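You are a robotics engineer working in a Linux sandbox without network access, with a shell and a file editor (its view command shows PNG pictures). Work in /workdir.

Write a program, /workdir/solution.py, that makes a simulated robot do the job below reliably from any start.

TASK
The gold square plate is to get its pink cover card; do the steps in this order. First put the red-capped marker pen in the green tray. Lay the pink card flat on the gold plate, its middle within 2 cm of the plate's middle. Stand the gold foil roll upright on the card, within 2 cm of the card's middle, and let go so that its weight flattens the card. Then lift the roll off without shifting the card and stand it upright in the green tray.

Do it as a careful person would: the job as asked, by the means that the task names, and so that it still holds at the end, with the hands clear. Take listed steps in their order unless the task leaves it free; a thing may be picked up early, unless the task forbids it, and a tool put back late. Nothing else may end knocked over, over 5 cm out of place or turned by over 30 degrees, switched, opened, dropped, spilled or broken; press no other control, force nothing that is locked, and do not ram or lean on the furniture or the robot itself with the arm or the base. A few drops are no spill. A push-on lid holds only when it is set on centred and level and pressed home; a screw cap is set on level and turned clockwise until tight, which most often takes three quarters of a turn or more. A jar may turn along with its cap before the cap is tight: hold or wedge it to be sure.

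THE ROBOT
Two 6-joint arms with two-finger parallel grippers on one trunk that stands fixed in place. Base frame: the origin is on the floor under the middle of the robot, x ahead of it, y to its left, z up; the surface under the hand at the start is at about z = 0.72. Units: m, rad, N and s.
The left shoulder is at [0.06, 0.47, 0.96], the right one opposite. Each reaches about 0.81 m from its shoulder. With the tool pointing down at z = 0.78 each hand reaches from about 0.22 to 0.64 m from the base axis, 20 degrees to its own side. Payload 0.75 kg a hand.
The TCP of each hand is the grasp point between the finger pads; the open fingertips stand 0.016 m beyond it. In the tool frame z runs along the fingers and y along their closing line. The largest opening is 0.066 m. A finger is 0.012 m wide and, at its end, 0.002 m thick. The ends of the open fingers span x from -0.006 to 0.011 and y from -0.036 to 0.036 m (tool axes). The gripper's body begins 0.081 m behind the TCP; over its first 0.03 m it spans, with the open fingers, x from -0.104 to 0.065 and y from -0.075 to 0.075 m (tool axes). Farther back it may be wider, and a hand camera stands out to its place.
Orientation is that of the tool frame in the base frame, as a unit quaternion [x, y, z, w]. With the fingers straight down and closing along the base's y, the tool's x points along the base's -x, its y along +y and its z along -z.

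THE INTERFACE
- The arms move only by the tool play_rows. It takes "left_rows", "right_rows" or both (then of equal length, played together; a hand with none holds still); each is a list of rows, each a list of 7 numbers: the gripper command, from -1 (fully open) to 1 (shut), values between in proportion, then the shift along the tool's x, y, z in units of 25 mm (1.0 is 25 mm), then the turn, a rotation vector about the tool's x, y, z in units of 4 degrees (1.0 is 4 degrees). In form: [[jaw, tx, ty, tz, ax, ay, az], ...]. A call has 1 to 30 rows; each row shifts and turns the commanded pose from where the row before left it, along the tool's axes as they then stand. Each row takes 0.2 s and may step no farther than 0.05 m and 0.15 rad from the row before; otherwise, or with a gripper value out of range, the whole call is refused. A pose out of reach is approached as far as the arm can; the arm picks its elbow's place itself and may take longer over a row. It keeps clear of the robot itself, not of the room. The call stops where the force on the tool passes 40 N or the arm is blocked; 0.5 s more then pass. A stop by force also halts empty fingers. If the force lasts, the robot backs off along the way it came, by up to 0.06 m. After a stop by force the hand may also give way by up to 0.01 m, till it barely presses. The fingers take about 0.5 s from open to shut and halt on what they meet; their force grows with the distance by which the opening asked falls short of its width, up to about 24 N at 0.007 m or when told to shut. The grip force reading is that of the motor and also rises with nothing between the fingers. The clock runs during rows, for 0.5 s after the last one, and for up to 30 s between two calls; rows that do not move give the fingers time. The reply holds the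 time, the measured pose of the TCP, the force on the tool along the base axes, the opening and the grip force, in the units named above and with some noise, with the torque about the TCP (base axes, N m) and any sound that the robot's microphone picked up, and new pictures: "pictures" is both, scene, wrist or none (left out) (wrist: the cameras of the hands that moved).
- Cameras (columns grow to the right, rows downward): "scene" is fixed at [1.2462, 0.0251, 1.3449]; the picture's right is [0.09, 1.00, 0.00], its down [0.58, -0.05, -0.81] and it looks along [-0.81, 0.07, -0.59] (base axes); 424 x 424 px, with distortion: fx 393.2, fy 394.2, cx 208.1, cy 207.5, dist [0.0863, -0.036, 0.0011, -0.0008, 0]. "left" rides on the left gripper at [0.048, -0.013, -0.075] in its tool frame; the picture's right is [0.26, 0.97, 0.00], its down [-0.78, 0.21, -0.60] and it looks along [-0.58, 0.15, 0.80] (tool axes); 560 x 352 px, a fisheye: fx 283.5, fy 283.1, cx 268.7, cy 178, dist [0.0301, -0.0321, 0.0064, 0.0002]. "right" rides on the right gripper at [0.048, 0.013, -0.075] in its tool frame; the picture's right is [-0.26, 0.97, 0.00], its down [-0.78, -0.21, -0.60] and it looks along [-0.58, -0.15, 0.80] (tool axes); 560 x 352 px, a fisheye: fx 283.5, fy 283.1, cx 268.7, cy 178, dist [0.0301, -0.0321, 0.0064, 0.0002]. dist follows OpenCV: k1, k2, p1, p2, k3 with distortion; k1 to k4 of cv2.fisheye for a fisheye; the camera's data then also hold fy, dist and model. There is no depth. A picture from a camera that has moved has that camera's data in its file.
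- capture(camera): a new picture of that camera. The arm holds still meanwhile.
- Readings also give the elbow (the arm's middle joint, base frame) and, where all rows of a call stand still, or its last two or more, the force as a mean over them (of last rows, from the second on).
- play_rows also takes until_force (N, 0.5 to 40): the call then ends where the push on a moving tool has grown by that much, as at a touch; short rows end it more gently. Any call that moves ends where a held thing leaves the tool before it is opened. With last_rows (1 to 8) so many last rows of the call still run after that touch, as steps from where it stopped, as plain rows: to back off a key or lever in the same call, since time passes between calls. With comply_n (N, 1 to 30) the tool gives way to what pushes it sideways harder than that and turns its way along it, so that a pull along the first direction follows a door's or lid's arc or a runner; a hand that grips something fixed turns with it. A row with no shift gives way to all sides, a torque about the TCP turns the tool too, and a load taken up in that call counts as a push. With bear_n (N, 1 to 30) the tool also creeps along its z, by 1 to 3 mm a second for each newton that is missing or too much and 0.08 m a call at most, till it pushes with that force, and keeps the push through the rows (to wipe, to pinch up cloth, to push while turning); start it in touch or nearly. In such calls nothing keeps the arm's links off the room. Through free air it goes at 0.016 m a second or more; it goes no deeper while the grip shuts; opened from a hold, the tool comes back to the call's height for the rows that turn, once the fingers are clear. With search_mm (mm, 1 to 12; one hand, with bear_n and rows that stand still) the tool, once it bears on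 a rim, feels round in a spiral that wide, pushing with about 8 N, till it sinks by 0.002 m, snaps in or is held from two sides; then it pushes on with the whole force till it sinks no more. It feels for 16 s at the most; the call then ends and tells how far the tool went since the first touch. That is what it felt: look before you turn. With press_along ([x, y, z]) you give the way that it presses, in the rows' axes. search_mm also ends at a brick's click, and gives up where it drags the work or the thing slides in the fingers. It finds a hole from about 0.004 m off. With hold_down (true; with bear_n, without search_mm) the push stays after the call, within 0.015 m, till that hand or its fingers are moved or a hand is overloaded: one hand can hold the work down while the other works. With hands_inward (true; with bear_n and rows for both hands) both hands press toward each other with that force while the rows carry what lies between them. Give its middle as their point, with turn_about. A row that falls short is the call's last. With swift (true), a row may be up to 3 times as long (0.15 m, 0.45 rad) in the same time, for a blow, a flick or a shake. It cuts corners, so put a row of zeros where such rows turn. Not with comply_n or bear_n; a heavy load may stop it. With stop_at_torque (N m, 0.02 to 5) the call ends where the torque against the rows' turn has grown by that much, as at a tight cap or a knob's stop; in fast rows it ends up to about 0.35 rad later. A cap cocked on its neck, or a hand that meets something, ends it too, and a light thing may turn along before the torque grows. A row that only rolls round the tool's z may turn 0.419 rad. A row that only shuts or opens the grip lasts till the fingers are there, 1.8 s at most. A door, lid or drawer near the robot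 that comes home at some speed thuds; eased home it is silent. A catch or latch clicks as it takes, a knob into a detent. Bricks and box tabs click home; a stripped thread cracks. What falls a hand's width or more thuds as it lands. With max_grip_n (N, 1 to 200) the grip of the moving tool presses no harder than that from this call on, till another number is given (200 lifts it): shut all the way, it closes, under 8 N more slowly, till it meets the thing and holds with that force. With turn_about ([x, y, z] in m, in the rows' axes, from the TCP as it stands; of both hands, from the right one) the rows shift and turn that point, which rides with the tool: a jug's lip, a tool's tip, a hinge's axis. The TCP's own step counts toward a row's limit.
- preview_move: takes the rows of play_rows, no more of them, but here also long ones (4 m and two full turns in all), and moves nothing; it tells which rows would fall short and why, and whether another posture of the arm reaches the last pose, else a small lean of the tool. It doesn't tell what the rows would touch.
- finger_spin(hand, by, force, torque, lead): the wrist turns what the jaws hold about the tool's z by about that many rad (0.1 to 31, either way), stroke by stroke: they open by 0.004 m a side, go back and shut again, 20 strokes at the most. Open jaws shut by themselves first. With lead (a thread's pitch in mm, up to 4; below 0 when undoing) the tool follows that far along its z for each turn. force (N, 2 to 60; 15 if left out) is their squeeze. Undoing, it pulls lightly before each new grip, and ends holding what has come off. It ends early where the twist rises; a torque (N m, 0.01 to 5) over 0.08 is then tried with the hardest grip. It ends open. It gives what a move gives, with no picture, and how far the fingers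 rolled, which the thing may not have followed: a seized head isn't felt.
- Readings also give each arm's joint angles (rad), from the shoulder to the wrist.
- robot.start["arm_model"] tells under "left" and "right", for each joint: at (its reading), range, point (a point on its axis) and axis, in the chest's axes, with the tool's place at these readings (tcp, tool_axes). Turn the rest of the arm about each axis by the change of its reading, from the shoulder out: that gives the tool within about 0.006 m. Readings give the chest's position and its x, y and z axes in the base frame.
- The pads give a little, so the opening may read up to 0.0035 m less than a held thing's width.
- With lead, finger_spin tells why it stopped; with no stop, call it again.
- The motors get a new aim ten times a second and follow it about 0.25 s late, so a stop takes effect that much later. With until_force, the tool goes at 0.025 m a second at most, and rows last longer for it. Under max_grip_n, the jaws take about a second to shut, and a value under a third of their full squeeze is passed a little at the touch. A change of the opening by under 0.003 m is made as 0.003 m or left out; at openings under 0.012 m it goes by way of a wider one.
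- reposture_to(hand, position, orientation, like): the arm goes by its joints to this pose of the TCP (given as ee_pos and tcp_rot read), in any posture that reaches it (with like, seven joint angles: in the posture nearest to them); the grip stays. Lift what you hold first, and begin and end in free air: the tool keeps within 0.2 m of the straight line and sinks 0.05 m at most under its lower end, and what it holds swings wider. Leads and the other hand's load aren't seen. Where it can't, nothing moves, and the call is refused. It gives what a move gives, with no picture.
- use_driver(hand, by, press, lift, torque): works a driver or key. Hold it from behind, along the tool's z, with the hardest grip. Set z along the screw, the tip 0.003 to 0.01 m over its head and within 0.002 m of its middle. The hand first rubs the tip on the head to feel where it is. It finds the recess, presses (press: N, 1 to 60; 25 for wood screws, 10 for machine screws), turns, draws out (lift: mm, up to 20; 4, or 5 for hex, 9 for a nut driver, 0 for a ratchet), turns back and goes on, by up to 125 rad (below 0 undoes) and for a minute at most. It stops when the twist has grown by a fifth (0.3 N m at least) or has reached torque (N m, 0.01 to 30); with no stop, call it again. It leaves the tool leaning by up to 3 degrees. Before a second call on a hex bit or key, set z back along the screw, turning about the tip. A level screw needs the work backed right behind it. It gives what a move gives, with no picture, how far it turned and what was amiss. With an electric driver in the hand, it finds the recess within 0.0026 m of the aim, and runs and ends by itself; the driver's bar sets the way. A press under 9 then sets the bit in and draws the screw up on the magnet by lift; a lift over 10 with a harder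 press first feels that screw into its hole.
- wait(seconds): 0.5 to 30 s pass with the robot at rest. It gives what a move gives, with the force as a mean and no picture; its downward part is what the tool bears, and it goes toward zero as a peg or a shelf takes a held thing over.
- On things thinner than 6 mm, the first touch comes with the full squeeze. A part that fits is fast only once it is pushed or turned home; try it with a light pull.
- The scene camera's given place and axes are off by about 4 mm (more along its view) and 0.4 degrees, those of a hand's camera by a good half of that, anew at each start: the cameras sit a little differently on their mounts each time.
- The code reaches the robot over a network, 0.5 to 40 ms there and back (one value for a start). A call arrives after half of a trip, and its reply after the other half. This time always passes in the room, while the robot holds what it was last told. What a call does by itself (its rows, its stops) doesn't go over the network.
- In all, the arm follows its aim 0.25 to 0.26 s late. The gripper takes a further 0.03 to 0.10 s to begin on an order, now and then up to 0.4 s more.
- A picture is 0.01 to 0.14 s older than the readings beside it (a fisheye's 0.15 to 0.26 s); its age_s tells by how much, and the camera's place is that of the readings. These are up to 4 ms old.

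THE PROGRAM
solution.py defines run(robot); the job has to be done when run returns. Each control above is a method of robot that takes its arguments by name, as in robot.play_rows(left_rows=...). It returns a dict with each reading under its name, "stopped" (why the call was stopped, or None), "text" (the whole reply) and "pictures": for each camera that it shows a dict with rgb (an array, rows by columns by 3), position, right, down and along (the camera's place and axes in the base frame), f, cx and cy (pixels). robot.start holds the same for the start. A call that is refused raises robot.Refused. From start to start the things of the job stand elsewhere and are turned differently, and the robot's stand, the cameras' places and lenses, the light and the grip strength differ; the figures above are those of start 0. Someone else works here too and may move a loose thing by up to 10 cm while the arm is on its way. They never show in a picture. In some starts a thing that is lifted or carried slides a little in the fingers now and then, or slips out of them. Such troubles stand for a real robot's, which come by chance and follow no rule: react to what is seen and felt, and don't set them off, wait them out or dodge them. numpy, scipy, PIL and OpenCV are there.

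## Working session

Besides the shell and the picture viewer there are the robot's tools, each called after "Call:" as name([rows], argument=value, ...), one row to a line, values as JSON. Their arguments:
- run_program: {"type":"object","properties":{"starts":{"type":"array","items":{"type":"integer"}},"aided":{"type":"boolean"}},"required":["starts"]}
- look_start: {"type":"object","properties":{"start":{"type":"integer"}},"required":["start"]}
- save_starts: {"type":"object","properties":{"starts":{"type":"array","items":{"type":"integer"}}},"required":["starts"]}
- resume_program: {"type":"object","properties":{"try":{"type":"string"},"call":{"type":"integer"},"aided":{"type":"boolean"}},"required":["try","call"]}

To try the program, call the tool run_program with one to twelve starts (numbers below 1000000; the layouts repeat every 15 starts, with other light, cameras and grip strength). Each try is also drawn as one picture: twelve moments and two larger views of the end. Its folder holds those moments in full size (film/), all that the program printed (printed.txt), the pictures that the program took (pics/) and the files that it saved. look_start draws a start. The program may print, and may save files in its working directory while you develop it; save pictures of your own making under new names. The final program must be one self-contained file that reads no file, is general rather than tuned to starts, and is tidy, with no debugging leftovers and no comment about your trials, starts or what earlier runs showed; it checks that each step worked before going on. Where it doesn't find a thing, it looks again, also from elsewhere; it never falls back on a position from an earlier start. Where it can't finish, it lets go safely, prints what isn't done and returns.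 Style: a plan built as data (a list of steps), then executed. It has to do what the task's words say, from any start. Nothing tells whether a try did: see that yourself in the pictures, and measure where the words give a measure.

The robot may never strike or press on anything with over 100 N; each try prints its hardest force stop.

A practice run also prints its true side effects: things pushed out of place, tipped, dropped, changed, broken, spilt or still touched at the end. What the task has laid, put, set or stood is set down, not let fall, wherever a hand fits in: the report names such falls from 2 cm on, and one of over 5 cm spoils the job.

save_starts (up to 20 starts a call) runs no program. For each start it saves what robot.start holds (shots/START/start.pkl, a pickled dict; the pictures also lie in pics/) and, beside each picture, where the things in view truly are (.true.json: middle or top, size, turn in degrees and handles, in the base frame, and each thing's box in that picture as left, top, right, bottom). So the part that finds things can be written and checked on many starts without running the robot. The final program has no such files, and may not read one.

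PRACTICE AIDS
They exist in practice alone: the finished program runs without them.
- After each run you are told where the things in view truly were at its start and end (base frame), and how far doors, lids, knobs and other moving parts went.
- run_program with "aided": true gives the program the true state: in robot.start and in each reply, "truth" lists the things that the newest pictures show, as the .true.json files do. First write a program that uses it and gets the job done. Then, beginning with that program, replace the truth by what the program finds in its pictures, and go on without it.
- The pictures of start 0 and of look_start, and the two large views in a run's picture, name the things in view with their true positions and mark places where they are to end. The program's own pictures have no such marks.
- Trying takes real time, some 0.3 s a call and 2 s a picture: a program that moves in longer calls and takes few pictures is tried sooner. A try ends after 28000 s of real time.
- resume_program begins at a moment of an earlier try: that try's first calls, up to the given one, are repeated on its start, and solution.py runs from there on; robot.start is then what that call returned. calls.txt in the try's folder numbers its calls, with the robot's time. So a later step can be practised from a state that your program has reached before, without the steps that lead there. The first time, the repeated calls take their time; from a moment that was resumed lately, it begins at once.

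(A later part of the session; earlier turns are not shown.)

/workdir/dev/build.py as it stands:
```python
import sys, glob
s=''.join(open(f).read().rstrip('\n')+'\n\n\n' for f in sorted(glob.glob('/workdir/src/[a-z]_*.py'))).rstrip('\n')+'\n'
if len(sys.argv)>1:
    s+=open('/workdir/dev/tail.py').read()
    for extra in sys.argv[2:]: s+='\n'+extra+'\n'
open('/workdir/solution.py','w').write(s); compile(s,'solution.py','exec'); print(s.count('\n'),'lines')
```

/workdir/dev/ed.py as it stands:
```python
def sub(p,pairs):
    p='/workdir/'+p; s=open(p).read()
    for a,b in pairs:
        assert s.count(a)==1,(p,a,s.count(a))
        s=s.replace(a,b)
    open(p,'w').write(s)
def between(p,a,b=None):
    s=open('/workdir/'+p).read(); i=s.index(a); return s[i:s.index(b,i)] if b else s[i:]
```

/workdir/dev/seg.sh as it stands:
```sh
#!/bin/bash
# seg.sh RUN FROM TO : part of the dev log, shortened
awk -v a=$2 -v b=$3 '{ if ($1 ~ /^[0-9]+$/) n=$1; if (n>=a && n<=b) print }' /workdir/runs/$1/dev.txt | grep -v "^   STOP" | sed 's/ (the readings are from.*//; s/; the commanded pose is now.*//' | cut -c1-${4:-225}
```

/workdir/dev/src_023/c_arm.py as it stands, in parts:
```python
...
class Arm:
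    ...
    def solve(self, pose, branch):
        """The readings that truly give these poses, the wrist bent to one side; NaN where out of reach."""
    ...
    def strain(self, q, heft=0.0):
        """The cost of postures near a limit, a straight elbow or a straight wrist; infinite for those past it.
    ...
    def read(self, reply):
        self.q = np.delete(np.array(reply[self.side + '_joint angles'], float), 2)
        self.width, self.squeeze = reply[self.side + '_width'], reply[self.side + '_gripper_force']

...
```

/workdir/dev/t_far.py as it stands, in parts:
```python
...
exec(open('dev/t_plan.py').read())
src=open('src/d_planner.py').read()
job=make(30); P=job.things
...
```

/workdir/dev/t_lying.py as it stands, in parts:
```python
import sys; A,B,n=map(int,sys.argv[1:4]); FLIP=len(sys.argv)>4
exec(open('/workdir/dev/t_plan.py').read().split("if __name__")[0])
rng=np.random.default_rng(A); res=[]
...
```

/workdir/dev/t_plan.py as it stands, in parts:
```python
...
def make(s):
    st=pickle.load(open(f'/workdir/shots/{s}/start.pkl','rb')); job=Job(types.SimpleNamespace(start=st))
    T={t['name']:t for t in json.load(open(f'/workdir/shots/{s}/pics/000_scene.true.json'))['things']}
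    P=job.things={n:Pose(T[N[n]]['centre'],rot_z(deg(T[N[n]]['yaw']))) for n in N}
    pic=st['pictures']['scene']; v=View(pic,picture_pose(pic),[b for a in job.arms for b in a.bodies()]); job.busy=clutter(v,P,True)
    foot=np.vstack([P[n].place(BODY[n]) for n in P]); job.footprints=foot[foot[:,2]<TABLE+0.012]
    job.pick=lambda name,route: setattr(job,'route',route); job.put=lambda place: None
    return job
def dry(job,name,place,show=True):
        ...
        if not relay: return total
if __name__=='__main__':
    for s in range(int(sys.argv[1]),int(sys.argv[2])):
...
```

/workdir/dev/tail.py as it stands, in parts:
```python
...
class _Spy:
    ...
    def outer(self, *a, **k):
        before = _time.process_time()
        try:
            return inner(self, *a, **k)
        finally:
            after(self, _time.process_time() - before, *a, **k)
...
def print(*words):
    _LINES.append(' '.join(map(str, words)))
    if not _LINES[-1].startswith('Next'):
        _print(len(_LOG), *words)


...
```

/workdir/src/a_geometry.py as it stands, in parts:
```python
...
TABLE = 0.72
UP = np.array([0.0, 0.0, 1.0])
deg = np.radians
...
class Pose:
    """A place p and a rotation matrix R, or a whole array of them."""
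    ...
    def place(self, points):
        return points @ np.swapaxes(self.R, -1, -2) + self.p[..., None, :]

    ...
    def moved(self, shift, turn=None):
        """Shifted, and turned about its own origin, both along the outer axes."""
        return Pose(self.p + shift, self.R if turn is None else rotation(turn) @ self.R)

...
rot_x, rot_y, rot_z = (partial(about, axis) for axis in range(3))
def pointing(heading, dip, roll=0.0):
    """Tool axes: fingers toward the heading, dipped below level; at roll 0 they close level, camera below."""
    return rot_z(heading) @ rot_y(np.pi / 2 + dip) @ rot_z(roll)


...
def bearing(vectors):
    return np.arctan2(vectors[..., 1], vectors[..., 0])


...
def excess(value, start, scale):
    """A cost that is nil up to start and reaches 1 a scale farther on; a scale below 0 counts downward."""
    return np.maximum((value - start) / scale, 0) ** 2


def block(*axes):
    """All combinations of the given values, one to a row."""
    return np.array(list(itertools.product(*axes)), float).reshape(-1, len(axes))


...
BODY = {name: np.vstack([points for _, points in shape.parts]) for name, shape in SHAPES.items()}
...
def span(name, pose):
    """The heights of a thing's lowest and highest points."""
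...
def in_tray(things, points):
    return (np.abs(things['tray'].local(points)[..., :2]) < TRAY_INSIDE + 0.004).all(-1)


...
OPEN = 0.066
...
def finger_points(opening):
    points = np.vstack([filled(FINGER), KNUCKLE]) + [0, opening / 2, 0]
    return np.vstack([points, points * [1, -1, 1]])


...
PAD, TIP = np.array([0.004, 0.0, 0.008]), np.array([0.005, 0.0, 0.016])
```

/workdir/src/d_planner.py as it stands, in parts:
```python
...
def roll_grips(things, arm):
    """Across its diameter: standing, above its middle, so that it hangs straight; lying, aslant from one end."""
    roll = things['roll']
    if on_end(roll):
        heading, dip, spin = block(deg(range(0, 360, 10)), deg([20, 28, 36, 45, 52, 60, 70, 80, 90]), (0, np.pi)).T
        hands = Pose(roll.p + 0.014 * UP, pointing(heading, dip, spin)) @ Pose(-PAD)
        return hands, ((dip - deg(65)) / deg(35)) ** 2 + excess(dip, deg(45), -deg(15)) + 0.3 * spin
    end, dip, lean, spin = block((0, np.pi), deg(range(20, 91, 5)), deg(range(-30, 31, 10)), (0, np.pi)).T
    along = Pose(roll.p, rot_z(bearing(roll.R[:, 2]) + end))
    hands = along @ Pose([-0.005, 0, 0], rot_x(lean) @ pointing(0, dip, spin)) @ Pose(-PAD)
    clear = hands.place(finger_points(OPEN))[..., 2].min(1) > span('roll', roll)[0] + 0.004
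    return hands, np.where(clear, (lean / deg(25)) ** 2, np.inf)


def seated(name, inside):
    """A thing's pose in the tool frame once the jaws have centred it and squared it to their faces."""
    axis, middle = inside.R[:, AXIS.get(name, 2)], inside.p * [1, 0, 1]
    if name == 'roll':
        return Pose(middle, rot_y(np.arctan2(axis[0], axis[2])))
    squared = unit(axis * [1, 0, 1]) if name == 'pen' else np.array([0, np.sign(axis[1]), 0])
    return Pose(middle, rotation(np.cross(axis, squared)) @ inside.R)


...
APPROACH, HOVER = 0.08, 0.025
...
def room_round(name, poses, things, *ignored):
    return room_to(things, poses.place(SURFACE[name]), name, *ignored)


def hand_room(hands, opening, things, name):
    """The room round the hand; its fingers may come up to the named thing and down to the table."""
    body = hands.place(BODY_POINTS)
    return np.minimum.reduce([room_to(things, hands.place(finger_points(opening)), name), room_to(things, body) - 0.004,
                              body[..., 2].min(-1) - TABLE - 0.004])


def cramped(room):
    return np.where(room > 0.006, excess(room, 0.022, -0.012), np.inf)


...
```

View /workdir/pics/mid.png

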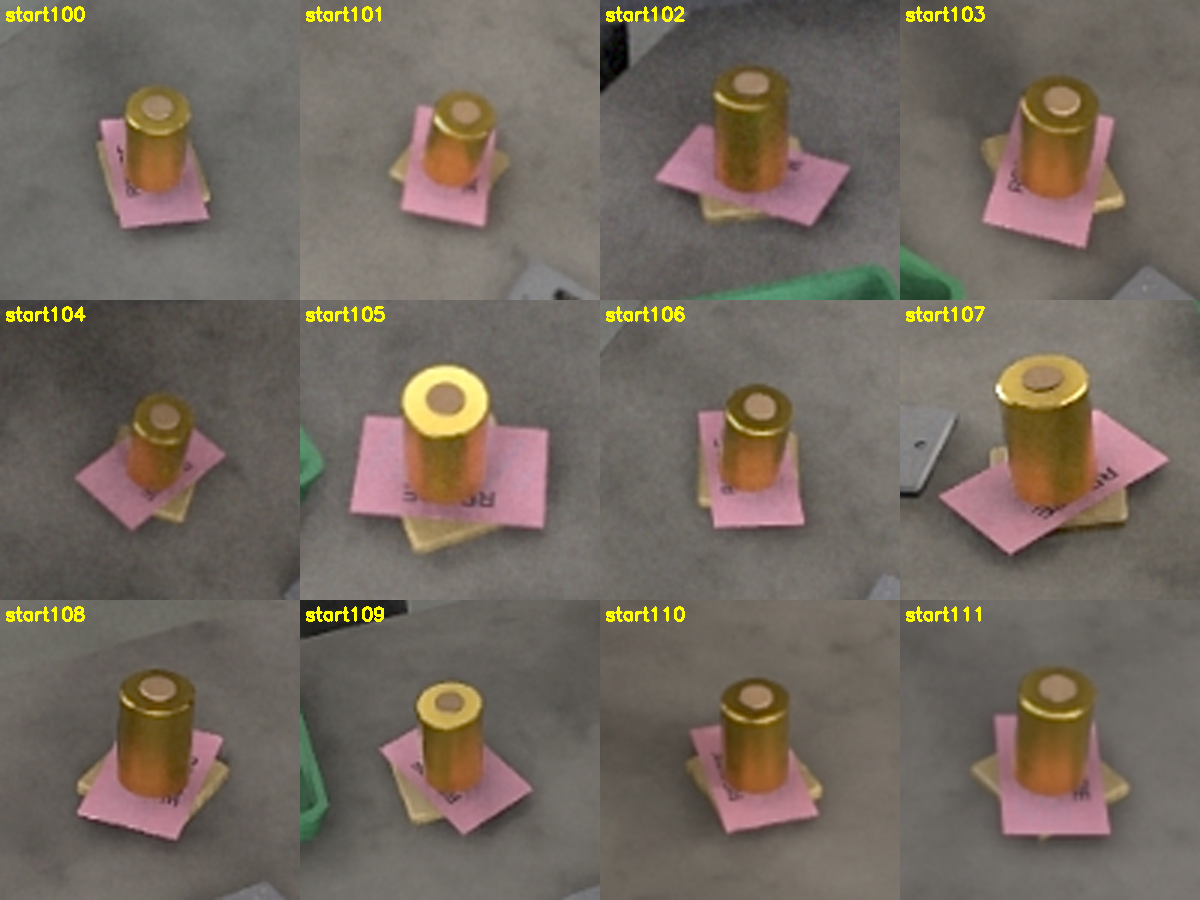

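Call:
run_program(starts=[112,113,114,115,116,117,118,119,120,121,122,123])

```text
start 112: the program ran to its end; ended at 292 s after 213 calls; force stops 0; side effects: none; picture: runs/029_start112/film.png
truly, at the start (base frame, m): marker pen middle [0.46, 0.219, 0.729], turned 154.0 degrees; tray middle [0.633, -0.127, 0.737], turned -114.0 degrees; lot card middle [0.612, 0.315, 0.804], turned -41.0 degrees; blanking plate middle [0.633, 0.093, 0.724], turned 28.0 degrees; foil roll middle [0.612, 0.315, 0.761], turned -41.0 degrees
truly, at the end (base frame, m): marker pen middle [0.627, -0.143, 0.732], turned -144.0 degrees; tray middle [0.633, -0.128, 0.737], turned -114.0 degrees; lot card middle [0.633, 0.095, 0.73], turned -10.0 degrees; blanking plate middle [0.633, 0.093, 0.724], turned 28.0 degrees; foil roll middle [0.644, -0.193, 0.765], turned -124.0 degrees
47 the right arm cannot go straight to where it should
213 The job is done.

start 113: the program ran to its end; ended at 215 s after 151 calls; force stops 0; side effects: none; picture: runs/029_start113/film.png
truly, at the start (base frame, m): marker pen middle [0.412, 0.31, 0.729], turned 142.0 degrees; tray middle [0.55, -0.078, 0.737], turned -157.0 degrees; lot card middle [0.638, 0.343, 0.804], turned -120.0 degrees; blanking plate middle [0.465, 0.168, 0.724], turned -171.0 degrees; foil roll middle [0.638, 0.343, 0.761], turned -120.0 degrees; dusty plate middle [0.693, 0.2, 0.724], turned 180.0 degrees
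truly, at the end (base frame, m): marker pen middle [0.541, -0.101, 0.733], turned 8.0 degrees; tray middle [0.55, -0.078, 0.737], turned -157.0 degrees; lot card middle [0.466, 0.171, 0.73], turned -125.0 degrees; blanking plate middle [0.465, 0.168, 0.724], turned -171.0 degrees; foil roll middle [0.502, -0.057, 0.765], turned -92.0 degrees
151 The job is done.

start 114: the program ran to its end; ended at 248 s after 167 calls; force stops 0; side effects: none; picture: runs/029_start114/film.png
truly, at the start (base frame, m): marker pen middle [0.302, 0.219, 0.729], turned -74.0 degrees; tray middle [0.57, -0.027, 0.737], turned 129.0 degrees; lot card middle [0.598, 0.38, 0.804], turned 18.0 degrees; blanking plate middle [0.493, 0.397, 0.724], turned -22.0 degrees; foil roll middle [0.598, 0.38, 0.761], turned 18.0 degrees
truly, at the end (base frame, m): marker pen middle [0.535, 0.014, 0.733], turned -110.0 degrees; tray middle [0.568, -0.03, 0.737], turned 130.0 degrees; lot card middle [0.493, 0.397, 0.73], turned 47.0 degrees; blanking plate middle [0.493, 0.397, 0.724], turned -23.0 degrees; foil roll middle [0.59, 0.006, 0.765], turned -69.0 degrees
9 the pen is no longer where it was
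33    STOP 33 stopped in row 4 (right hand): the held thing left the tool; the commanded pose is now the measured one
33 the right arm stopped: stopped in row 4 (right hand): the held thing left the tool; the commanded pose is now the measured one
167 The job is done.

start 115: the program ran to its end; ended at 217 s after 163 calls; force stops 0; side effects: none; picture: runs/029_start115/film.png
truly, at the start (base frame, m): marker pen middle [0.405, -0.099, 0.729], turned 60.0 degrees; tray middle [0.643, -0.22, 0.737], turned 0.0 degrees; lot card middle [0.735, 0.286, 0.804], turned 166.0 degrees; blanking plate middle [0.526, 0.122, 0.724], turned -126.0 degrees; foil roll middle [0.735, 0.286, 0.761], turned 166.0 degrees
truly, at the end (base frame, m): marker pen middle [0.607, -0.222, 0.733], turned 43.0 degrees; tray middle [0.643, -0.22, 0.737], turned 0.0 degrees; lot card middle [0.527, 0.119, 0.73], turned 140.0 degrees; blanking plate middle [0.526, 0.122, 0.724], turned -126.0 degrees; foil roll middle [0.697, -0.239, 0.765], turned 32.0 degrees
163 The job is done.

start 116: the program ran to its end; ended at 285 s after 204 calls; force stops 0; side effects: none; picture: runs/029_start116/film.png
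truly, at the start (base frame, m): marker pen middle [0.36, 0.281, 0.729], turned 80.0 degrees; tray middle [0.449, -0.201, 0.737], turned 6.0 degrees; lot card middle [0.647, 0.26, 0.804], turned -63.0 degrees; blanking plate middle [0.536, 0.241, 0.724], turned 91.0 degrees; foil roll middle [0.647, 0.26, 0.761], turned -63.0 degrees; dusty plate middle [0.689, 0.15, 0.724], turned 180.0 degrees
truly, at the end (base frame, m): marker pen middle [0.465, -0.181, 0.733], turned 5.0 degrees; tray middle [0.448, -0.201, 0.737], turned 6.0 degrees; lot card middle [0.535, 0.24, 0.73], turned -66.0 degrees; blanking plate middle [0.536, 0.241, 0.724], turned 91.0 degrees; foil roll middle [0.507, -0.231, 0.765], turned 151.0 degrees
45 the pen is no longer where it was
204 The job is done.

start 117: the program ran to its end; ended at 173 s after 130 calls; force stops 0; side effects: none; picture: runs/029_start117/film.png
truly, at the start (base frame, m): marker pen middle [0.258, 0.036, 0.729], turned 125.0 degrees; tray middle [0.59, 0.027, 0.737], turned 90.0 degrees; lot card middle [0.328, 0.281, 0.804], turned 59.0 degrees; blanking plate middle [0.347, 0.103, 0.724], turned 84.0 degrees; foil roll middle [0.328, 0.281, 0.761], turned 59.0 degrees; dusty plate middle [0.536, 0.313, 0.724], turned -135.0 degrees
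truly, at the end (base frame, m): marker pen middle [0.569, 0.046, 0.733], turned -106.0 degrees; tray middle [0.588, 0.028, 0.737], turned 90.0 degrees; lot card middle [0.349, 0.102, 0.73], turned 54.0 degrees; blanking plate middle [0.347, 0.103, 0.724], turned 84.0 degrees; foil roll middle [0.609, -0.045, 0.765], turned 9.0 degrees; dusty plate middle [0.536, 0.313, 0.724], turned -135.0 degrees
130 The job is done.

start 118: the program ran to its end; ended at 295 s after 219 calls; force stops 0; side effects: none; picture: runs/029_start118/film.png
truly, at the start (base frame, m): marker pen middle [0.452, 0.122, 0.729], turned -59.0 degrees; tray middle [0.538, -0.172, 0.737], turned 9.0 degrees; lot card middle [0.699, 0.213, 0.804], turned 156.0 degrees; blanking plate middle [0.605, 0.073, 0.724], turned -29.0 degrees; foil roll middle [0.699, 0.213, 0.761], turned 156.0 degrees
truly, at the end (base frame, m): marker pen middle [0.526, -0.158, 0.733], turned -160.0 degrees; tray middle [0.537, -0.173, 0.737], turned 9.0 degrees; lot card middle [0.604, 0.071, 0.73], turned 116.0 degrees; blanking plate middle [0.605, 0.073, 0.724], turned -29.0 degrees; foil roll middle [0.609, -0.179, 0.765], turned 122.0 degrees
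14 the pen is no longer where it was
219 The job is done.

start 119: the program ran to its end; ended at 173 s after 126 calls; force stops 0; side effects: none; picture: runs/029_start119/film.png
truly, at the start (base frame, m): marker pen middle [0.24, 0.511, 0.729], turned 132.0 degrees; tray middle [0.639, 0.467, 0.737], turned -7.0 degrees; lot card middle [0.28, 0.765, 0.804], turned -31.0 degrees; blanking plate middle [0.351, 0.536, 0.724], turned 67.0 degrees; foil roll middle [0.28, 0.765, 0.761], turned -31.0 degrees; dusty plate middle [0.486, 0.698, 0.724], turned -135.0 degrees
truly, at the end (base frame, m): marker pen middle [0.603, 0.471, 0.733], turned -52.0 degrees; tray middle [0.637, 0.467, 0.737], turned -7.0 degrees; lot card middle [0.35, 0.537, 0.73], turned -58.0 degrees; blanking plate middle [0.351, 0.536, 0.724], turned 67.0 degrees; foil roll middle [0.678, 0.479, 0.765], turned -146.0 degrees; dusty plate middle [0.486, 0.698, 0.724], turned -135.0 degrees
126 The job is done.

start 120: the program ran to its end; ended at 253 s after 183 calls; force stops 0; side effects: none; picture: runs/029_start120/film.png
truly, at the start (base frame, m): marker pen middle [0.412, 0.123, 0.729], turned -124.0 degrees; tray middle [0.675, -0.142, 0.737], turned 137.0 degrees; lot card middle [0.684, 0.324, 0.804], turned -85.0 degrees; blanking plate middle [0.612, 0.085, 0.724], turned 34.0 degrees; foil roll middle [0.684, 0.324, 0.761], turned -85.0 degrees
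truly, at the end (base frame, m): marker pen middle [0.65, -0.115, 0.733], turned -178.0 degrees; tray middle [0.674, -0.143, 0.737], turned 137.0 degrees; lot card middle [0.608, 0.082, 0.73], turned -82.0 degrees; blanking plate middle [0.612, 0.085, 0.724], turned 34.0 degrees; foil roll middle [0.648, -0.172, 0.765], turned -164.0 degrees
183 The job is done.

start 121: the program ran to its end; ended at 189 s after 140 calls; force stops 0; side effects: none; picture: runs/029_start121/film.png
truly, at the start (base frame, m): marker pen middle [0.362, 0.117, 0.729], turned -68.0 degrees; tray middle [0.471, -0.122, 0.737], turned -7.0 degrees; lot card middle [0.638, 0.27, 0.804], turned 158.0 degrees; blanking plate middle [0.488, 0.234, 0.724], turned -63.0 degrees; foil roll middle [0.638, 0.27, 0.761], turned 158.0 degrees
truly, at the end (base frame, m): marker pen middle [0.458, -0.103, 0.733], turned -23.0 degrees; tray middle [0.471, -0.122, 0.737], turned -7.0 degrees; lot card middle [0.49, 0.229, 0.73], turned 132.0 degrees; blanking plate middle [0.488, 0.234, 0.724], turned -63.0 degrees; foil roll middle [0.395, -0.137, 0.765], turned -156.0 degrees
140 The job is done.

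start 122: the program ran to its end; ended at 201 s after 150 calls; force stops 0; side effects: none; picture: runs/029_start122/film.png
truly, at the start (base frame, m): marker pen middle [0.404, -0.026, 0.729], turned 108.0 degrees; tray middle [0.614, -0.218, 0.737], turned 94.0 degrees; lot card middle [0.369, 0.222, 0.804], turned 66.0 degrees; blanking plate middle [0.581, 0.085, 0.724], turned 60.0 degrees; foil roll middle [0.369, 0.222, 0.761], turned 66.0 degrees
truly, at the end (base frame, m): marker pen middle [0.598, -0.219, 0.733], turned 78.0 degrees; tray middle [0.614, -0.218, 0.737], turned 94.0 degrees; lot card middle [0.582, 0.08, 0.73], turned 97.0 degrees; blanking plate middle [0.581, 0.085, 0.724], turned 60.0 degrees; foil roll middle [0.637, -0.271, 0.765], turned 98.0 degrees
150 The job is done.

start 123: the program ran to its end; ended at 200 s after 152 calls; force stops 0; side effects: none; picture: runs/029_start123/film.png
truly, at the start (base frame, m): marker pen middle [0.432, 0.061, 0.729], turned -77.0 degrees; tray middle [0.618, -0.148, 0.737], turned -70.0 degrees; lot card middle [0.652, 0.302, 0.804], turned -34.0 degrees; blanking plate middle [0.58, 0.181, 0.724], turned 118.0 degrees; foil roll middle [0.652, 0.302, 0.761], turned -34.0 degrees
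truly, at the end (base frame, m): marker pen middle [0.631, -0.179, 0.733], turned -115.0 degrees; tray middle [0.615, -0.147, 0.737], turned -70.0 degrees; lot card middle [0.581, 0.179, 0.73], turned -48.0 degrees; blanking plate middle [0.58, 0.181, 0.724], turned 118.0 degrees; foil roll middle [0.578, -0.103, 0.765], turned -84.0 degrees
152 The job is done.
```

```bash
cd /workdir && python3 dev/mid.py runs/029*; dev/seg.sh 029_start112 34 62 230; echo; dev/seg.sh 029_start114 26 40 230
```

```text
029_start112 148 roll-card 3.1 card-plate 1.8 card shift after 0.5
029_start113 120 roll-card 1.4 card-plate 4.0 card shift after 1.0
029_start114 135 roll-card 3.0 card-plate 2.1 card shift after 0.7
029_start115 97 roll-card 3.7 card-plate 3.7 card shift after 0.6
029_start116 146 roll-card 3.6 card-plate 1.1 card shift after 0.8
029_start117 94 roll-card 2.1 card-plate 1.8 card shift after 0.6
029_start118 154 roll-card 5.5 card-plate 2.7 card shift after 0.9
029_start119 95 roll-card 0.9 card-plate 1.6 card shift after 0.6
029_start120 116 roll-card 4.9 card-plate 5.7 card shift after 0.3
029_start121 109 roll-card 1.1 card-plate 6.4 card shift after 1.0
029_start122 94 roll-card 1.6 card-plate 5.0 card shift after 0.5
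029_start123 97 roll-card 2.3 card-plate 2.9 card shift after 0.6
   34  53.2 travel 0.0s right to [446.  10. 814.] dip 67 err [-3.   2.   4.7] [-0.  -0.2  0.1] q [0.92, 0.83, 1.14, -0.07, 0.77, 0.16] w 66.0
   36  53.2 look 0.3s tray[629,-132,738] card[610,312,804] roll[609,311,761] plate[631,89,725] pen[469,33,729] | right off [-0.2 -6.9  2.4] [ 2.6  2.6 -2.9] loc [-0.2 -0.6  0.3]
   37  54.6 move right to [447.  11. 814.] err [-1.1  1.5 -0.3] [-0.   0.3  0.1] w 40.0/0.1 play [-1. -1. 33.  7.]
   39  54.6 look 0.2s tray[629,-132,738] card[610,312,804] roll[610,311,762] plate[630,88,725] pen[473,37,729] | right off [-2.7 -8.3  2.6] [ 2.6  2.4 -2.8] loc [-0.6 -0.7  0.4]
   41  57.5 move right to [460.  24. 782.] err [ 0.3  0.1 -0.2] [0.1 0.1 0.1] w 40.0/0.0 play [ 0. -1. 34.  6.]
   43  57.5 look 0.2s tray[629,-132,738] card[610,312,804] roll[610,311,762] plate[630,88,725] pen[468,32,729] | right off [-1.7 -7.9  2.6] [ 2.6  2.5 -2.7] loc [-0.3 -0.5  0.3]
   44  59.6 move right to [468.  32. 740.] err [-0.7  1.2  0.6] [-0.2 -0.   0.1] w 40.0/0.0 play [ 0. -1. 34.  6.]
   46  59.6 look 0.2s tray[629,-132,738] card[610,312,804] roll[610,311,762] plate[629,88,725] pen[478,43,729] | right off [-1.2 -9.6  2. ] [ 2.5  2.5 -2.7] loc [-0.1 -1.3  0. ]
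   46  59.6 move right to [477.  42. 740.] err [-10.4 -10.8   0. ] [-0.2 -0.   0.2] w 40.0/0.0 play [ 0. -1. 34.  6.]
   46  59.6 jaw 40 -> 40.0/0.0
   47  61.9 move right to [446.  10. 814.] err [-0.6  0.9 -3.1] [ 0.1 -0.2  0.1] w 40.0/0.1 play [ 2.  1. 37.  7.]
the right arm cannot go straight to where it should
   48  68.0 travel 0.0s right to [ 310. -470. 1000.] dip 90 err [1.4 0.1 5.3] [ 0.7 -1.5 -0.1] q [0.04, -0.34, 2.11, -0.05, 1.35, 0.02] w 40.0
   50  69.2 look 0.1s tray[629,-132,738] card[610,312,804] roll[610,311,762] plate[630,88,725] pen[468,33,729]
Next: put the marker pen in the tray
   51  75.4 travel 0.0s right to [432.  -4. 814.] dip 67 err [ 0.5 -2.7 -1.3] [-0.5  0.2 -0.4] q [0.93, 0.81, 1.21, -0.14, 0.74, 0.16] w 66.0
   53  75.4 look 0.3s tray[629,-132,738] card[610,312,804] roll[609,311,761] plate[631,89,725] pen[468,32,729] | right off [-1.4 -8.4  1.5] [ 2.4  2.6 -2.9] loc [-0.  -0.3 -0.2]
   55  75.4 look 0.3s tray[629,-132,738] card[610,312,804] roll[609,311,761] plate[631,89,725] pen[468,32,729] | right off [-1.4 -7.8  1.6] [ 2.5  2.6 -2.9] loc [-0.1  0.1 -0.1]
   56  77.7 move right to [441.   5. 782.] err [-0.1 -0.4 -1.7] [-0.1 -0.1  0.1] w 40.0/0.0 play [-1. -1. 27.  9.]
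   58  77.7 look 0.2s tray[629,-132,738] card[610,312,804] roll[610,311,762] plate[630,89,725] pen[468,32,729] | right off [-0.3 -8.5  2. ] [ 2.3  2.5 -3.1] loc [ 0.4 -0.2  0.2]
   60  80.8 move right to [453.  18. 740.] err [ 1.6 -0.9 -0.8] [-0.3 -0.1 -0.2] w 40.0/0.0 play [-1. -1. 27.  9.]
   62  80.8 look 0.2s tray[629,-132,738] card[610,312,804] roll[610,311,762] plate[630,89,725] pen[468,32,729] | right off [ 0.2 -8.6  2.3] [ 2.5  2.6 -3.1] loc [ 0.4 -0.2  0.3]

   26  37.7 look 0.2s tray[565,-27,738] card[591,386,804] roll[591,384,762] plate[485,402,725] pen[322,142,729] | right off [-11.3   0.4  -7. ] [-2.4 -2.2  2. ] loc [-0.6  0.7  0.1]
   27  38.9 move right to [329. 114. 739.] err [ 0.5 -0.8  0. ] [-0.2 -0.  -0.4] w 39.6/0.1 play [-7. -3. 21. 15.]
   28  41.0 jaw 0 -> 18.5/33.0
   30  43.3 move right to [329. 111. 762.] err [-1.8 -2.7 -5.7] [-0.8  0.6 -0.2] w 18.5/32.6 play [-2.  9. 34. 20.]
   32  43.3 look 0.6s tray[564,-26,738] card[591,386,804] roll[591,385,762] plate[485,402,725] pen![321,138,745] | right off [-10.7   0.3  -6.3] [-2.5 -2.7  1.7] loc [-0.3  0.5  0.4] | slid [0.1 0.7 1. ] [-0.5 -0.7  0. ]
   33  45.7 travel 0.0s right to [536. -28. 769.] dip 65 err [-187.7  141.7   27.9] [ 1.3 -2.7 19.7] q [1.03, 0.98, 0.94, 0.29, 0.77, 2.18] w 0.0
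the right arm stopped: stopped in row 4 (right hand): the held thing left the tool
   34  46.8 jaw 12 -> 12.0/0.0
   37  56.3 travel 0.0s right to [ 310. -470. 1000.] dip 90 err [-2.  -3.1 -1.1] [-0.8  0.4 -0.3] q [-0.04, -0.32, 2.1, 0.06, 1.36, -0.03] w 12.0
   39  57.6 look 0.1s tray[565,-27,738] card[591,386,804] roll[591,385,762] plate[484,402,725] pen[325,138,729]
   40  57.6 look 0.1s tray[565,-27,738] card[591,386,804] roll[591,385,762] plate[484,402,725] pen[325,138,729]
Next: put the marker pen in the tray
```

View /workdir/pics/mid.png

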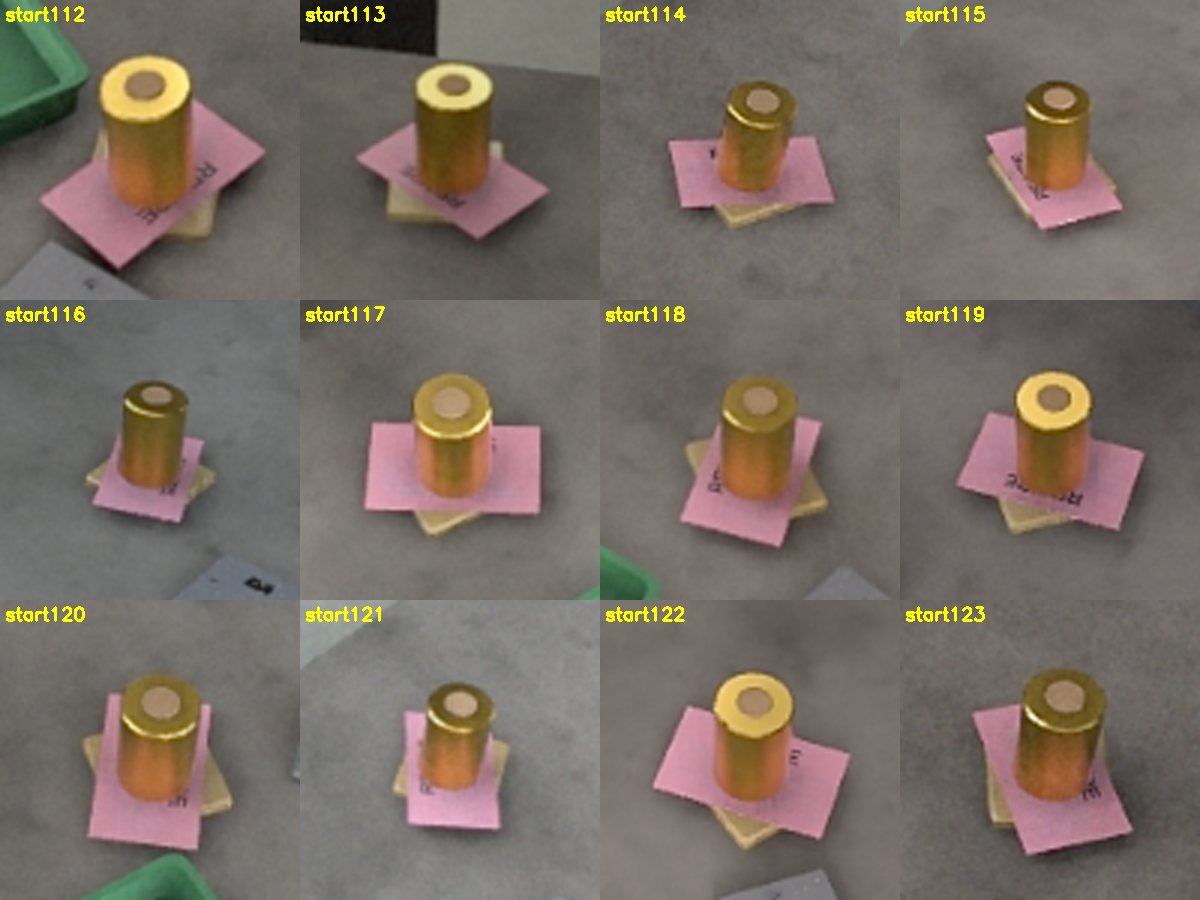

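```bash
cd /workdir && for f in runs/0*/dev.txt; do if grep -q "STOP.*left the tool\|has slipped out\|has slid" $f; then echo "== $f"; grep -v " move \| jaw \| look \| travel \|^the .* arm stopped: stopped.*left the tool" $f | sed 's/stopped in row//; s/; the commanded.*//; s/^Next: //' | cut -c1-70 | tr '\n' '|' ; echo; fi; done; ls runs/029_start114; cat runs/029_start114/printed.txt
```

```text
== runs/012_start0/dev.txt
put the marker pen in the tray|   STOP 23  4 (right hand): the held thing left the tool|put the marker pen in the tray|lay the card on the plate|stand the roll on the card|stand the roll in the tray|stand the roll in the tray|   STOP 175  9 (right hand): the held thing left the tool|stand the roll in the tray|no way to take the roll to its place|stand the roll in the tray|no way to take the roll to its place|stand the roll in the tray|no way to take the roll to its place|stand the roll in the tray|no way to take the roll to its place|stand the roll in the tray|no way to take the roll to its place|stand the roll in the tray|no way to take the roll to its place|Not done: stand the roll in the tray|
== runs/012_start8/dev.txt
put the marker pen in the tray|put the marker pen in the tray|the pen is no longer where it was|put the marker pen in the tray|lay the card on the plate|stand the roll on the card|stand the roll in the tray|stand the roll in the tray|the roll has slid in the fingers and is to be gripped anew|stand the roll in the tray|The job is done.|
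== runs/016_start21/dev.txt
put the marker pen in the tray|lay the card on the plate|stand the roll on the card|the roll is no longer where it was|stand the roll on the card|the roll has slid in the fingers and is to be gripped anew|stand the roll on the card|stand the roll in the tray|stand the roll in the tray|the roll has slid in the fingers and is to be gripped anew|stand the roll in the tray|The job is done.|
== runs/017_start39/dev.txt
put the marker pen in the tray|the pen is no longer where it was|put the marker pen in the tray|the pen has slipped out|   STOP 27  1 (left hand): the held thing left the tool|put the marker pen in the tray|   STOP 48  17 (left hand): the held thing left the tool|put the marker pen in the tray|lay the card on the plate|stand the roll on the card|stand the roll in the tray|The job is done.|
== runs/019_start30/dev.txt
put the marker pen in the tray|lay the card on the plate|stand the roll on the card|stand the roll in the tray|the roll has slid in the fingers and is to be gripped anew|stand the roll in the tray|stand the roll in the tray|The job is done.|
== runs/023_start33/dev.txt
put the marker pen in the tray|lay the card on the plate|stand the roll on the card|the roll is no longer where it was|stand the roll on the card|stand the roll in the tray|stand the roll in the tray|the roll has slid in the fingers and is to be gripped anew|stand the roll in the tray|The job is done.|
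== runs/023_start35/dev.txt
put the marker pen in the tray|put the marker pen in the tray|lay the card on the plate|stand the roll on the card|stand the roll in the tray|   STOP 143  11 (left hand): the held thing left the tool|stand the roll in the tray|The job is done.|
== runs/023_start51/dev.txt
put the marker pen in the tray|lay the card on the plate|stand the roll on the card|stand the roll in the tray|   STOP 126  5 (right hand): the force on the tool passed its limit at|the right arm stopped:  5 (right hand): the force on the tool passed i|   STOP 128  3 (right hand): the force on the tool passed its limit at|the right arm stopped:  3 (right hand): the force on the tool passed i|   STOP 130  4 (right hand): the force on the tool passed its limit at|the right arm stopped:  4 (right hand): the force on the tool passed i|   STOP 132  4 (right hand): the force on the tool passed its limit at|the right arm stopped:  4 (right hand): the force on the tool passed i|stand the roll in the tray|the roll has slid in the fingers and is to be gripped anew|stand the roll in the tray|The job is done.|
== runs/023_start58/dev.txt
put the marker pen in the tray|the pen is no longer where it was|put the marker pen in the tray|put the marker pen in the tray|lay the card on the plate|stand the roll on the card|   STOP 128  5 (left hand): the held thing left the tool|lay the card on the plate|lay the card on the plate|stand the roll on the card|stand the roll in the tray|   STOP 224  11 (left hand): the held thing left the tool|lay the card on the plate|stand the roll on the card|stand the roll in the tray|stand the roll in the tray|   STOP 322  4 (right hand): the held thing left the tool|stand the roll in the tray|   STOP 351  5 (right hand): the held thing left the tool|Not done: stand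 the roll in the tray|
== runs/023_start60/dev.txt
put the marker pen in the tray|   STOP 23  10 (right hand): the held thing left the tool|put the marker pen in the tray|lay the card on the plate|stand the roll on the card|stand the roll in the tray|stand the roll in the tray|   STOP 181  4 (right hand): the held thing left the tool|stand the roll in the tray|The job is done.|
== runs/024_start58/dev.txt
lay the card on the plate|stand the roll on the card|stand the roll in the tray|   STOP 56  10 (left hand): the held thing left the tool|lay the card on the plate|the card lies off the plate, where it cannot be taken up|lay the card on the plate|the card lies off the plate, where it cannot be taken up|lay the card on the plate|the card lies off the plate, where it cannot be taken up|lay the card on the plate|the card lies off the plate, where it cannot be taken up|lay the card on the plate|the card lies off the plate, where it cannot be taken up|lay the card on the plate|the card lies off the plate, where it cannot be taken up|lay the card on the plate|the card lies off the plate, where it cannot be taken up|lay the card on the plate|the card lies off the plate, where it cannot be taken up|lay the card on the plate|the card lies off the plate, where it cannot be taken up|lay the card on the plate|the card lies off the plate, where it cannot be taken up|lay the card on the plate|the card lies off the plate, where it cannot be taken up|lay the card on the plate|the card lies off the plate, where it cannot be taken up|lay the card on the plate|the card lies off the plate, where it cannot be taken up|lay the card on the plate|the card lies off the plate, where it cannot be taken up|lay the card on the plate|the card lies off the plate, where it cannot be taken up|lay the card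 on the plate|the card lies off the plate, where it cannot be taken up|lay the card on the plate|the card lies off the plate, where it cannot be taken up|lay the card on the plate|the card lies off the plate, where it cannot be taken up|lay the card on the plate|the card lies off the plate, where it cannot be taken up|lay the card on the plate|the card lies off the plate, where it cannot be taken up|lay the card on the plate|the card lies off the plate, where it cannot be taken up|lay the card on the plate|the card lies off the plate, where it cannot be taken up|lay the card on the plate|the card lies off the plate, where it cannot be taken up|lay the card on the plate|the card lies off the plate, where it cannot be taken up|lay the card on the plate|the card lies off the plate, where it cannot be taken up|lay the card on the plate|the card lies off the plate, where it cannot be taken up|lay the card on the plate|the card lies off the plate, where it cannot be taken up|lay the card on the plate|the card lies off the plate, where it cannot be taken up|lay the card on the plate|the card lies off the plate, where it cannot be taken up|lay the card on the plate|the card lies off the plate, where it cannot be taken up|lay the card on the plate|the card lies off the plate, where it cannot be taken up|lay the card on the plate|the card lies off the plate, where it cannot be taken up|lay the card on the plate|the card lies off the plate, where it cannot be taken up|Not done: lay the card on the plate; stand the roll on the card; stand|
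== runs/025_start58/dev.txt
stand the roll in the tray|the roll has slid in the fingers and is to be gripped anew|stand the roll in the tray|The job is done.|
== runs/026_start58/dev.txt
stand the roll on the card|   STOP 20  4 (right hand): the held thing left the tool|not found: roll|not found: roll|not found: roll|not found: roll|Not done: stand the roll on the card; stand the roll in the tray|
== runs/029_start114/dev.txt
put the marker pen in the tray|the pen is no longer where it was|put the marker pen in the tray|   STOP 33  4 (right hand): the held thing left the tool|put the marker pen in the tray|lay the card on the plate|stand the roll on the card|stand the roll in the tray|The job is done.|
calls.txt
dev.txt
film
film.png
log.pkl
pics
printed.txt
solution.py
9 the pen is no longer where it was
33    STOP 33 stopped in row 4 (right hand): the held thing left the tool; the commanded pose is now the measured one
33 the right arm stopped: stopped in row 4 (right hand): the held thing left the tool; the commanded pose is now the measured one
167 The job is done.
```

```bash
cd /workdir && cat > dev/t_lying2.py <<'EOF'
"""Share of random lying poses with some feasible grip, for several sets of grips."""
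import sys; A,B,n=map(int,sys.argv[1:4])
exec(open('/workdir/dev/t_plan.py').read().split("if __name__")[0])
def gripset(alongs,dips,leans,ups,clearance=0.004):
    def grips(things,arm):
        roll=things['roll']
        end,al,dip,lean,up,spin=block((0,np.pi),alongs,deg(dips),deg(leans),ups,(0,np.pi)).T
        along=Pose(roll.p,rot_z(bearing(roll.R[:,2])+end))
        hands=along@Pose(np.c_[al,0*al,0*al],rot_x(lean)@pointing(0,dip,spin))@Pose(-PAD-np.outer(up,UP))
        clear=hands.place(finger_points(OPEN))[...,2].min(1)>span('roll',roll)[0]+clearance
        return hands,np.where(clear,(lean/deg(25))**2,np.inf)
    return grips
SETS={'now':gripset([-0.005],range(20,91,5),range(-30,31,10),[0]),
      'lean':gripset([-0.005],range(20,91,5),range(-45,46,5),[0],0.002),
      'along':gripset([-0.02,-0.005,0.01],range(20,91,5),range(-30,31,10),[0]),
      'both':gripset([-0.02,-0.005,0.01],range(15,91,5),range(-45,46,5),[0,0.004],0.002)}
def feasible(job,f):
    best=np.inf; reach=False
    for arm in job.arms:
        grips,gc=f(job.things,arm)
        ways=[grips,grips@Pose([0,0,-APPROACH/2]),grips@Pose([0,0,-APPROACH]),grips.moved(HOVER*UP)]
        for branch in (1,-1):
            post=np.array([arm.solve(w,branch) for w in ways])
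            c=gc+arm.strain(post[0],1.0)+0.5*arm.strain(post[1:]).max(0)
            u=np.flatnonzero(np.isfinite(c)&(np.ptp(post,axis=0).max(1)<1)); reach|=len(u)>0
            if len(u): best=min(best,(c[u]+cramped(np.min([hand_room(w[u],OPEN,job.things,'roll') for w in ways[:3]],0))).min())
    return 'ok' if best<40 else 'costly' if np.isfinite(best) else 'room' if reach else 'reach'
rng=np.random.default_rng(A); res={k:[] for k in SETS}
for s in range(A,B):
    job=make(s); P0=dict(job.things)
    dry(job,'pen',inside_tray,False); job.things['card']=Pose(P0['plate'].p+0.0055*UP,P0['card'].R); P1=dict(job.things)
    for k in range(n):
        a,b=(P0['roll'].p,P0['plate'].p) if k%2 else (P0['plate'].p,P0['tray'].p)
        while True:
            p=a+(b-a)*rng.random()+rng.normal(0,0.03,3); p[2]=TABLE+0.028
            pose=Pose(p,rot_z(rng.random()*2*np.pi)@rot_y(np.pi/2))
            if in_tray(P1,pose.place(BODY['roll'])).all(): pose=pose.moved(0.004*UP)
            if room_round('roll',pose,P1)>0.0: break
        job.things={**P1,'roll':pose}
        for key,f in SETS.items(): res[key].append(feasible(job,f))
from collections import Counter
for k,v in res.items(): print(k,Counter(v))
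EOF
timeout 560 python3 dev/t_lying2.py 0 8 10 > /tmp/l1.txt 2>&1 & timeout 560 python3 dev/t_lying2.py 8 15 10 > /tmp/l2.txt 2>&1; wait; cat /tmp/l1.txt /tmp/l2.txt
```

```text
now Counter({'ok': 66, 'reach': 11, 'room': 3})
lean Counter({'ok': 71, 'room': 5, 'reach': 4})
along Counter({'ok': 73, 'reach': 6, 'room': 1})
both Counter({'ok': 77, 'reach': 2, 'room': 1})
now Counter({'ok': 62, 'room': 4, 'reach': 4})
lean Counter({'ok': 65, 'room': 2, 'reach': 2, 'costly': 1})
along Counter({'ok': 63, 'reach': 4, 'room': 3})
both Counter({'ok': 70})
```

```bash
cd /workdir && python3 - <<'EOF'
s=open('dev/t_lying2.py').read()
a=s.index("SETS={"); b=s.index("def feasible")
s=s[:a]+"""SETS={'a':gripset([-0.02,-0.005,0.01],range(20,91,7),range(-45,46,9),[0],0.003),
      'b':gripset([-0.02,-0.005,0.01],range(20,91,7),range(-45,46,9),[0.003],0.003),
      'c':gripset([-0.02,-0.005,0.01],range(15,91,5),range(-40,41,10),[0.002],0.003),
      'd':gripset([-0.02,-0.005],range(15,91,5),range(-40,41,10),[0.002],0.003)}
"""+s[b:]
open('dev/t_lying2.py','w').write(s)
EOF
timeout 560 python3 dev/t_lying2.py 0 8 10 > /tmp/l1.txt 2>&1 & timeout 560 python3 dev/t_lying2.py 8 15 10 > /tmp/l2.txt 2>&1; wait; cat /tmp/l1.txt /tmp/l2.txt
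```

```text
a Counter({'ok': 76, 'reach': 3, 'room': 1})
b Counter({'ok': 77, 'reach': 2, 'room': 1})
c Counter({'ok': 77, 'reach': 2, 'room': 1})
d Counter({'ok': 77, 'reach': 2, 'room': 1})
a Counter({'ok': 67, 'room': 2, 'reach': 1})
b Counter({'ok': 70})
c Counter({'ok': 70})
d Counter({'ok': 70})
```

```bash
cd /workdir && cat > /tmp/e3.py <<'EOF'
exec(open('/workdir/dev/ed.py').read())
sub('src/d_planner.py',[
(between('src/d_planner.py',"    end, dip, lean, spin = block((0, np.pi)","\n\ndef seated"),
'''    end, back, dip, lean, spin = block((0, np.pi), (0.005, 0.02), deg(range(15, 91, 5)), deg(range(-40, 41, 10)),
                                       (0, np.pi)).T
    lengthwise = Pose(roll.p, rot_z(bearing(roll.R[:, 2]) + end))
    hands = lengthwise @ Pose(np.outer(back, [-1, 0, 0]), rot_x(lean) @ pointing(0, dip, spin)) @ Pose(-PAD - 0.001 * UP)
    clear = hands.place(finger_points(OPEN))[..., 2].min(1) > span('roll', roll)[0] + 0.003
    return hands, np.where(clear, (lean / deg(25)) ** 2 + excess(back, 0.005, 0.009), np.inf)
'''),
])
sub('src/d_planner.py',[('''    lengthwise = Pose(roll.p, rot_z(bearing(roll.R[:, 2]) + end))
    hands = lengthwise @ Pose(np.outer(back, [-1, 0, 0]), rot_x(lean) @ pointing(0, dip, spin)) @ Pose(-PAD - 0.001 * UP)
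''','''    pads = Pose(np.outer(back, [-1, 0, 0]), rot_x(lean) @ pointing(0, dip, spin))
    hands = Pose(roll.p, rot_z(bearing(roll.R[:, 2]) + end)) @ pads @ Pose(-PAD - 0.002 * UP)
''')])
EOF
python3 /tmp/e3.py && python3 dev/build.py dev && (timeout 550 python3 dev/t_lying.py 0 8 4 > /tmp/l1.txt 2>&1 & timeout 550 python3 dev/t_lying.py 8 15 4 > /tmp/l2.txt 2>&1; wait; cat /tmp/l1.txt /tmp/l2.txt | awk '/None|fails/ || $NF+0>4'); dev/seg.sh 012_start0 170 182 200
```

```text
1719 lines
0 card [771. 305.] 59  room 155 None 0s
fails 1 of 32 MB 205
10 tray [587. -59.] 31  room 26 None 1s
fails 1 of 28 MB 205
  170 242.1 move right to [501. -15. 784.] err [1.2 0.5 0.7] [ 0.2  0.3 -0.3] w 66.0/0.1 play [ 10. -10.  57.   8.]
  171 243.6 jaw 0 -> 55.5/24.0
  172 245.2 move right to [502. -15. 810.] err [ 1.8 -0.5 10.8] [ 0.3 -0.7  0.2] w 55.5/24.0 play [19. -7. 74. 13.]
  174 245.2 look 0.7s tray[7,5,1] card[5,6,0] roll![6,5,-1] plate[5,4,1] pen[6,4,0] | right off [ 4.8  1.5 -2.1] [-1.4  0.4  2.5] loc [-0.8  0.3  1.5] | slid [ 1.1 -0.5  0.4] [ 0.1 -0.3 -0.1] tilt 1
  176 249.7 travel 0.0s right to [ 694. -179.  815.] dip 52 err [-74.5  90.4  40. ] [ 0.4 -2.8 20.7] q [0.49, 0.9, 0.99, 0.61, 0.71, -1.0] w 0.0
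the right arm stopped: stopped in row 9 (right hand): the held thing left the tool
  177 255.8 travel 0.0s right to [ 310. -470. 1000.] dip 90 err [-2.6 -0.3  5.9] [ 0.2 -1.4  0.1] q [-0.03, -0.41, 2.16, 0.02, 1.33, -0.01] w 0.0
  179 257.2 look 0.3s tray[7,6,1] card[4,6,0] roll[9,6,0] plate[5,4,1] pen[6,5,0]
Next: stand the roll in the tray
no way to take the roll to its place
  180 257.2 look 0.1s tray[7,6,1] card[4,6,0] roll[9,6,0] plate[5,4,1] pen[6,4,0]
Next: stand the roll in the tray
no way to take the roll to its place
  181 257.2 look 0.1s tray[7,6,1] card[4,6,0] roll[9,6,0] plate[5,4,1] pen[6,4,0]
Next: stand the roll in the tray
no way to take the roll to its place
  182 257.2 look 0.1s tray[7,6,1] card[4,6,0] roll[9,6,0] plate[5,4,1] pen[6,4,0]
Next: stand the roll in the tray
no way to take the roll to its place
```

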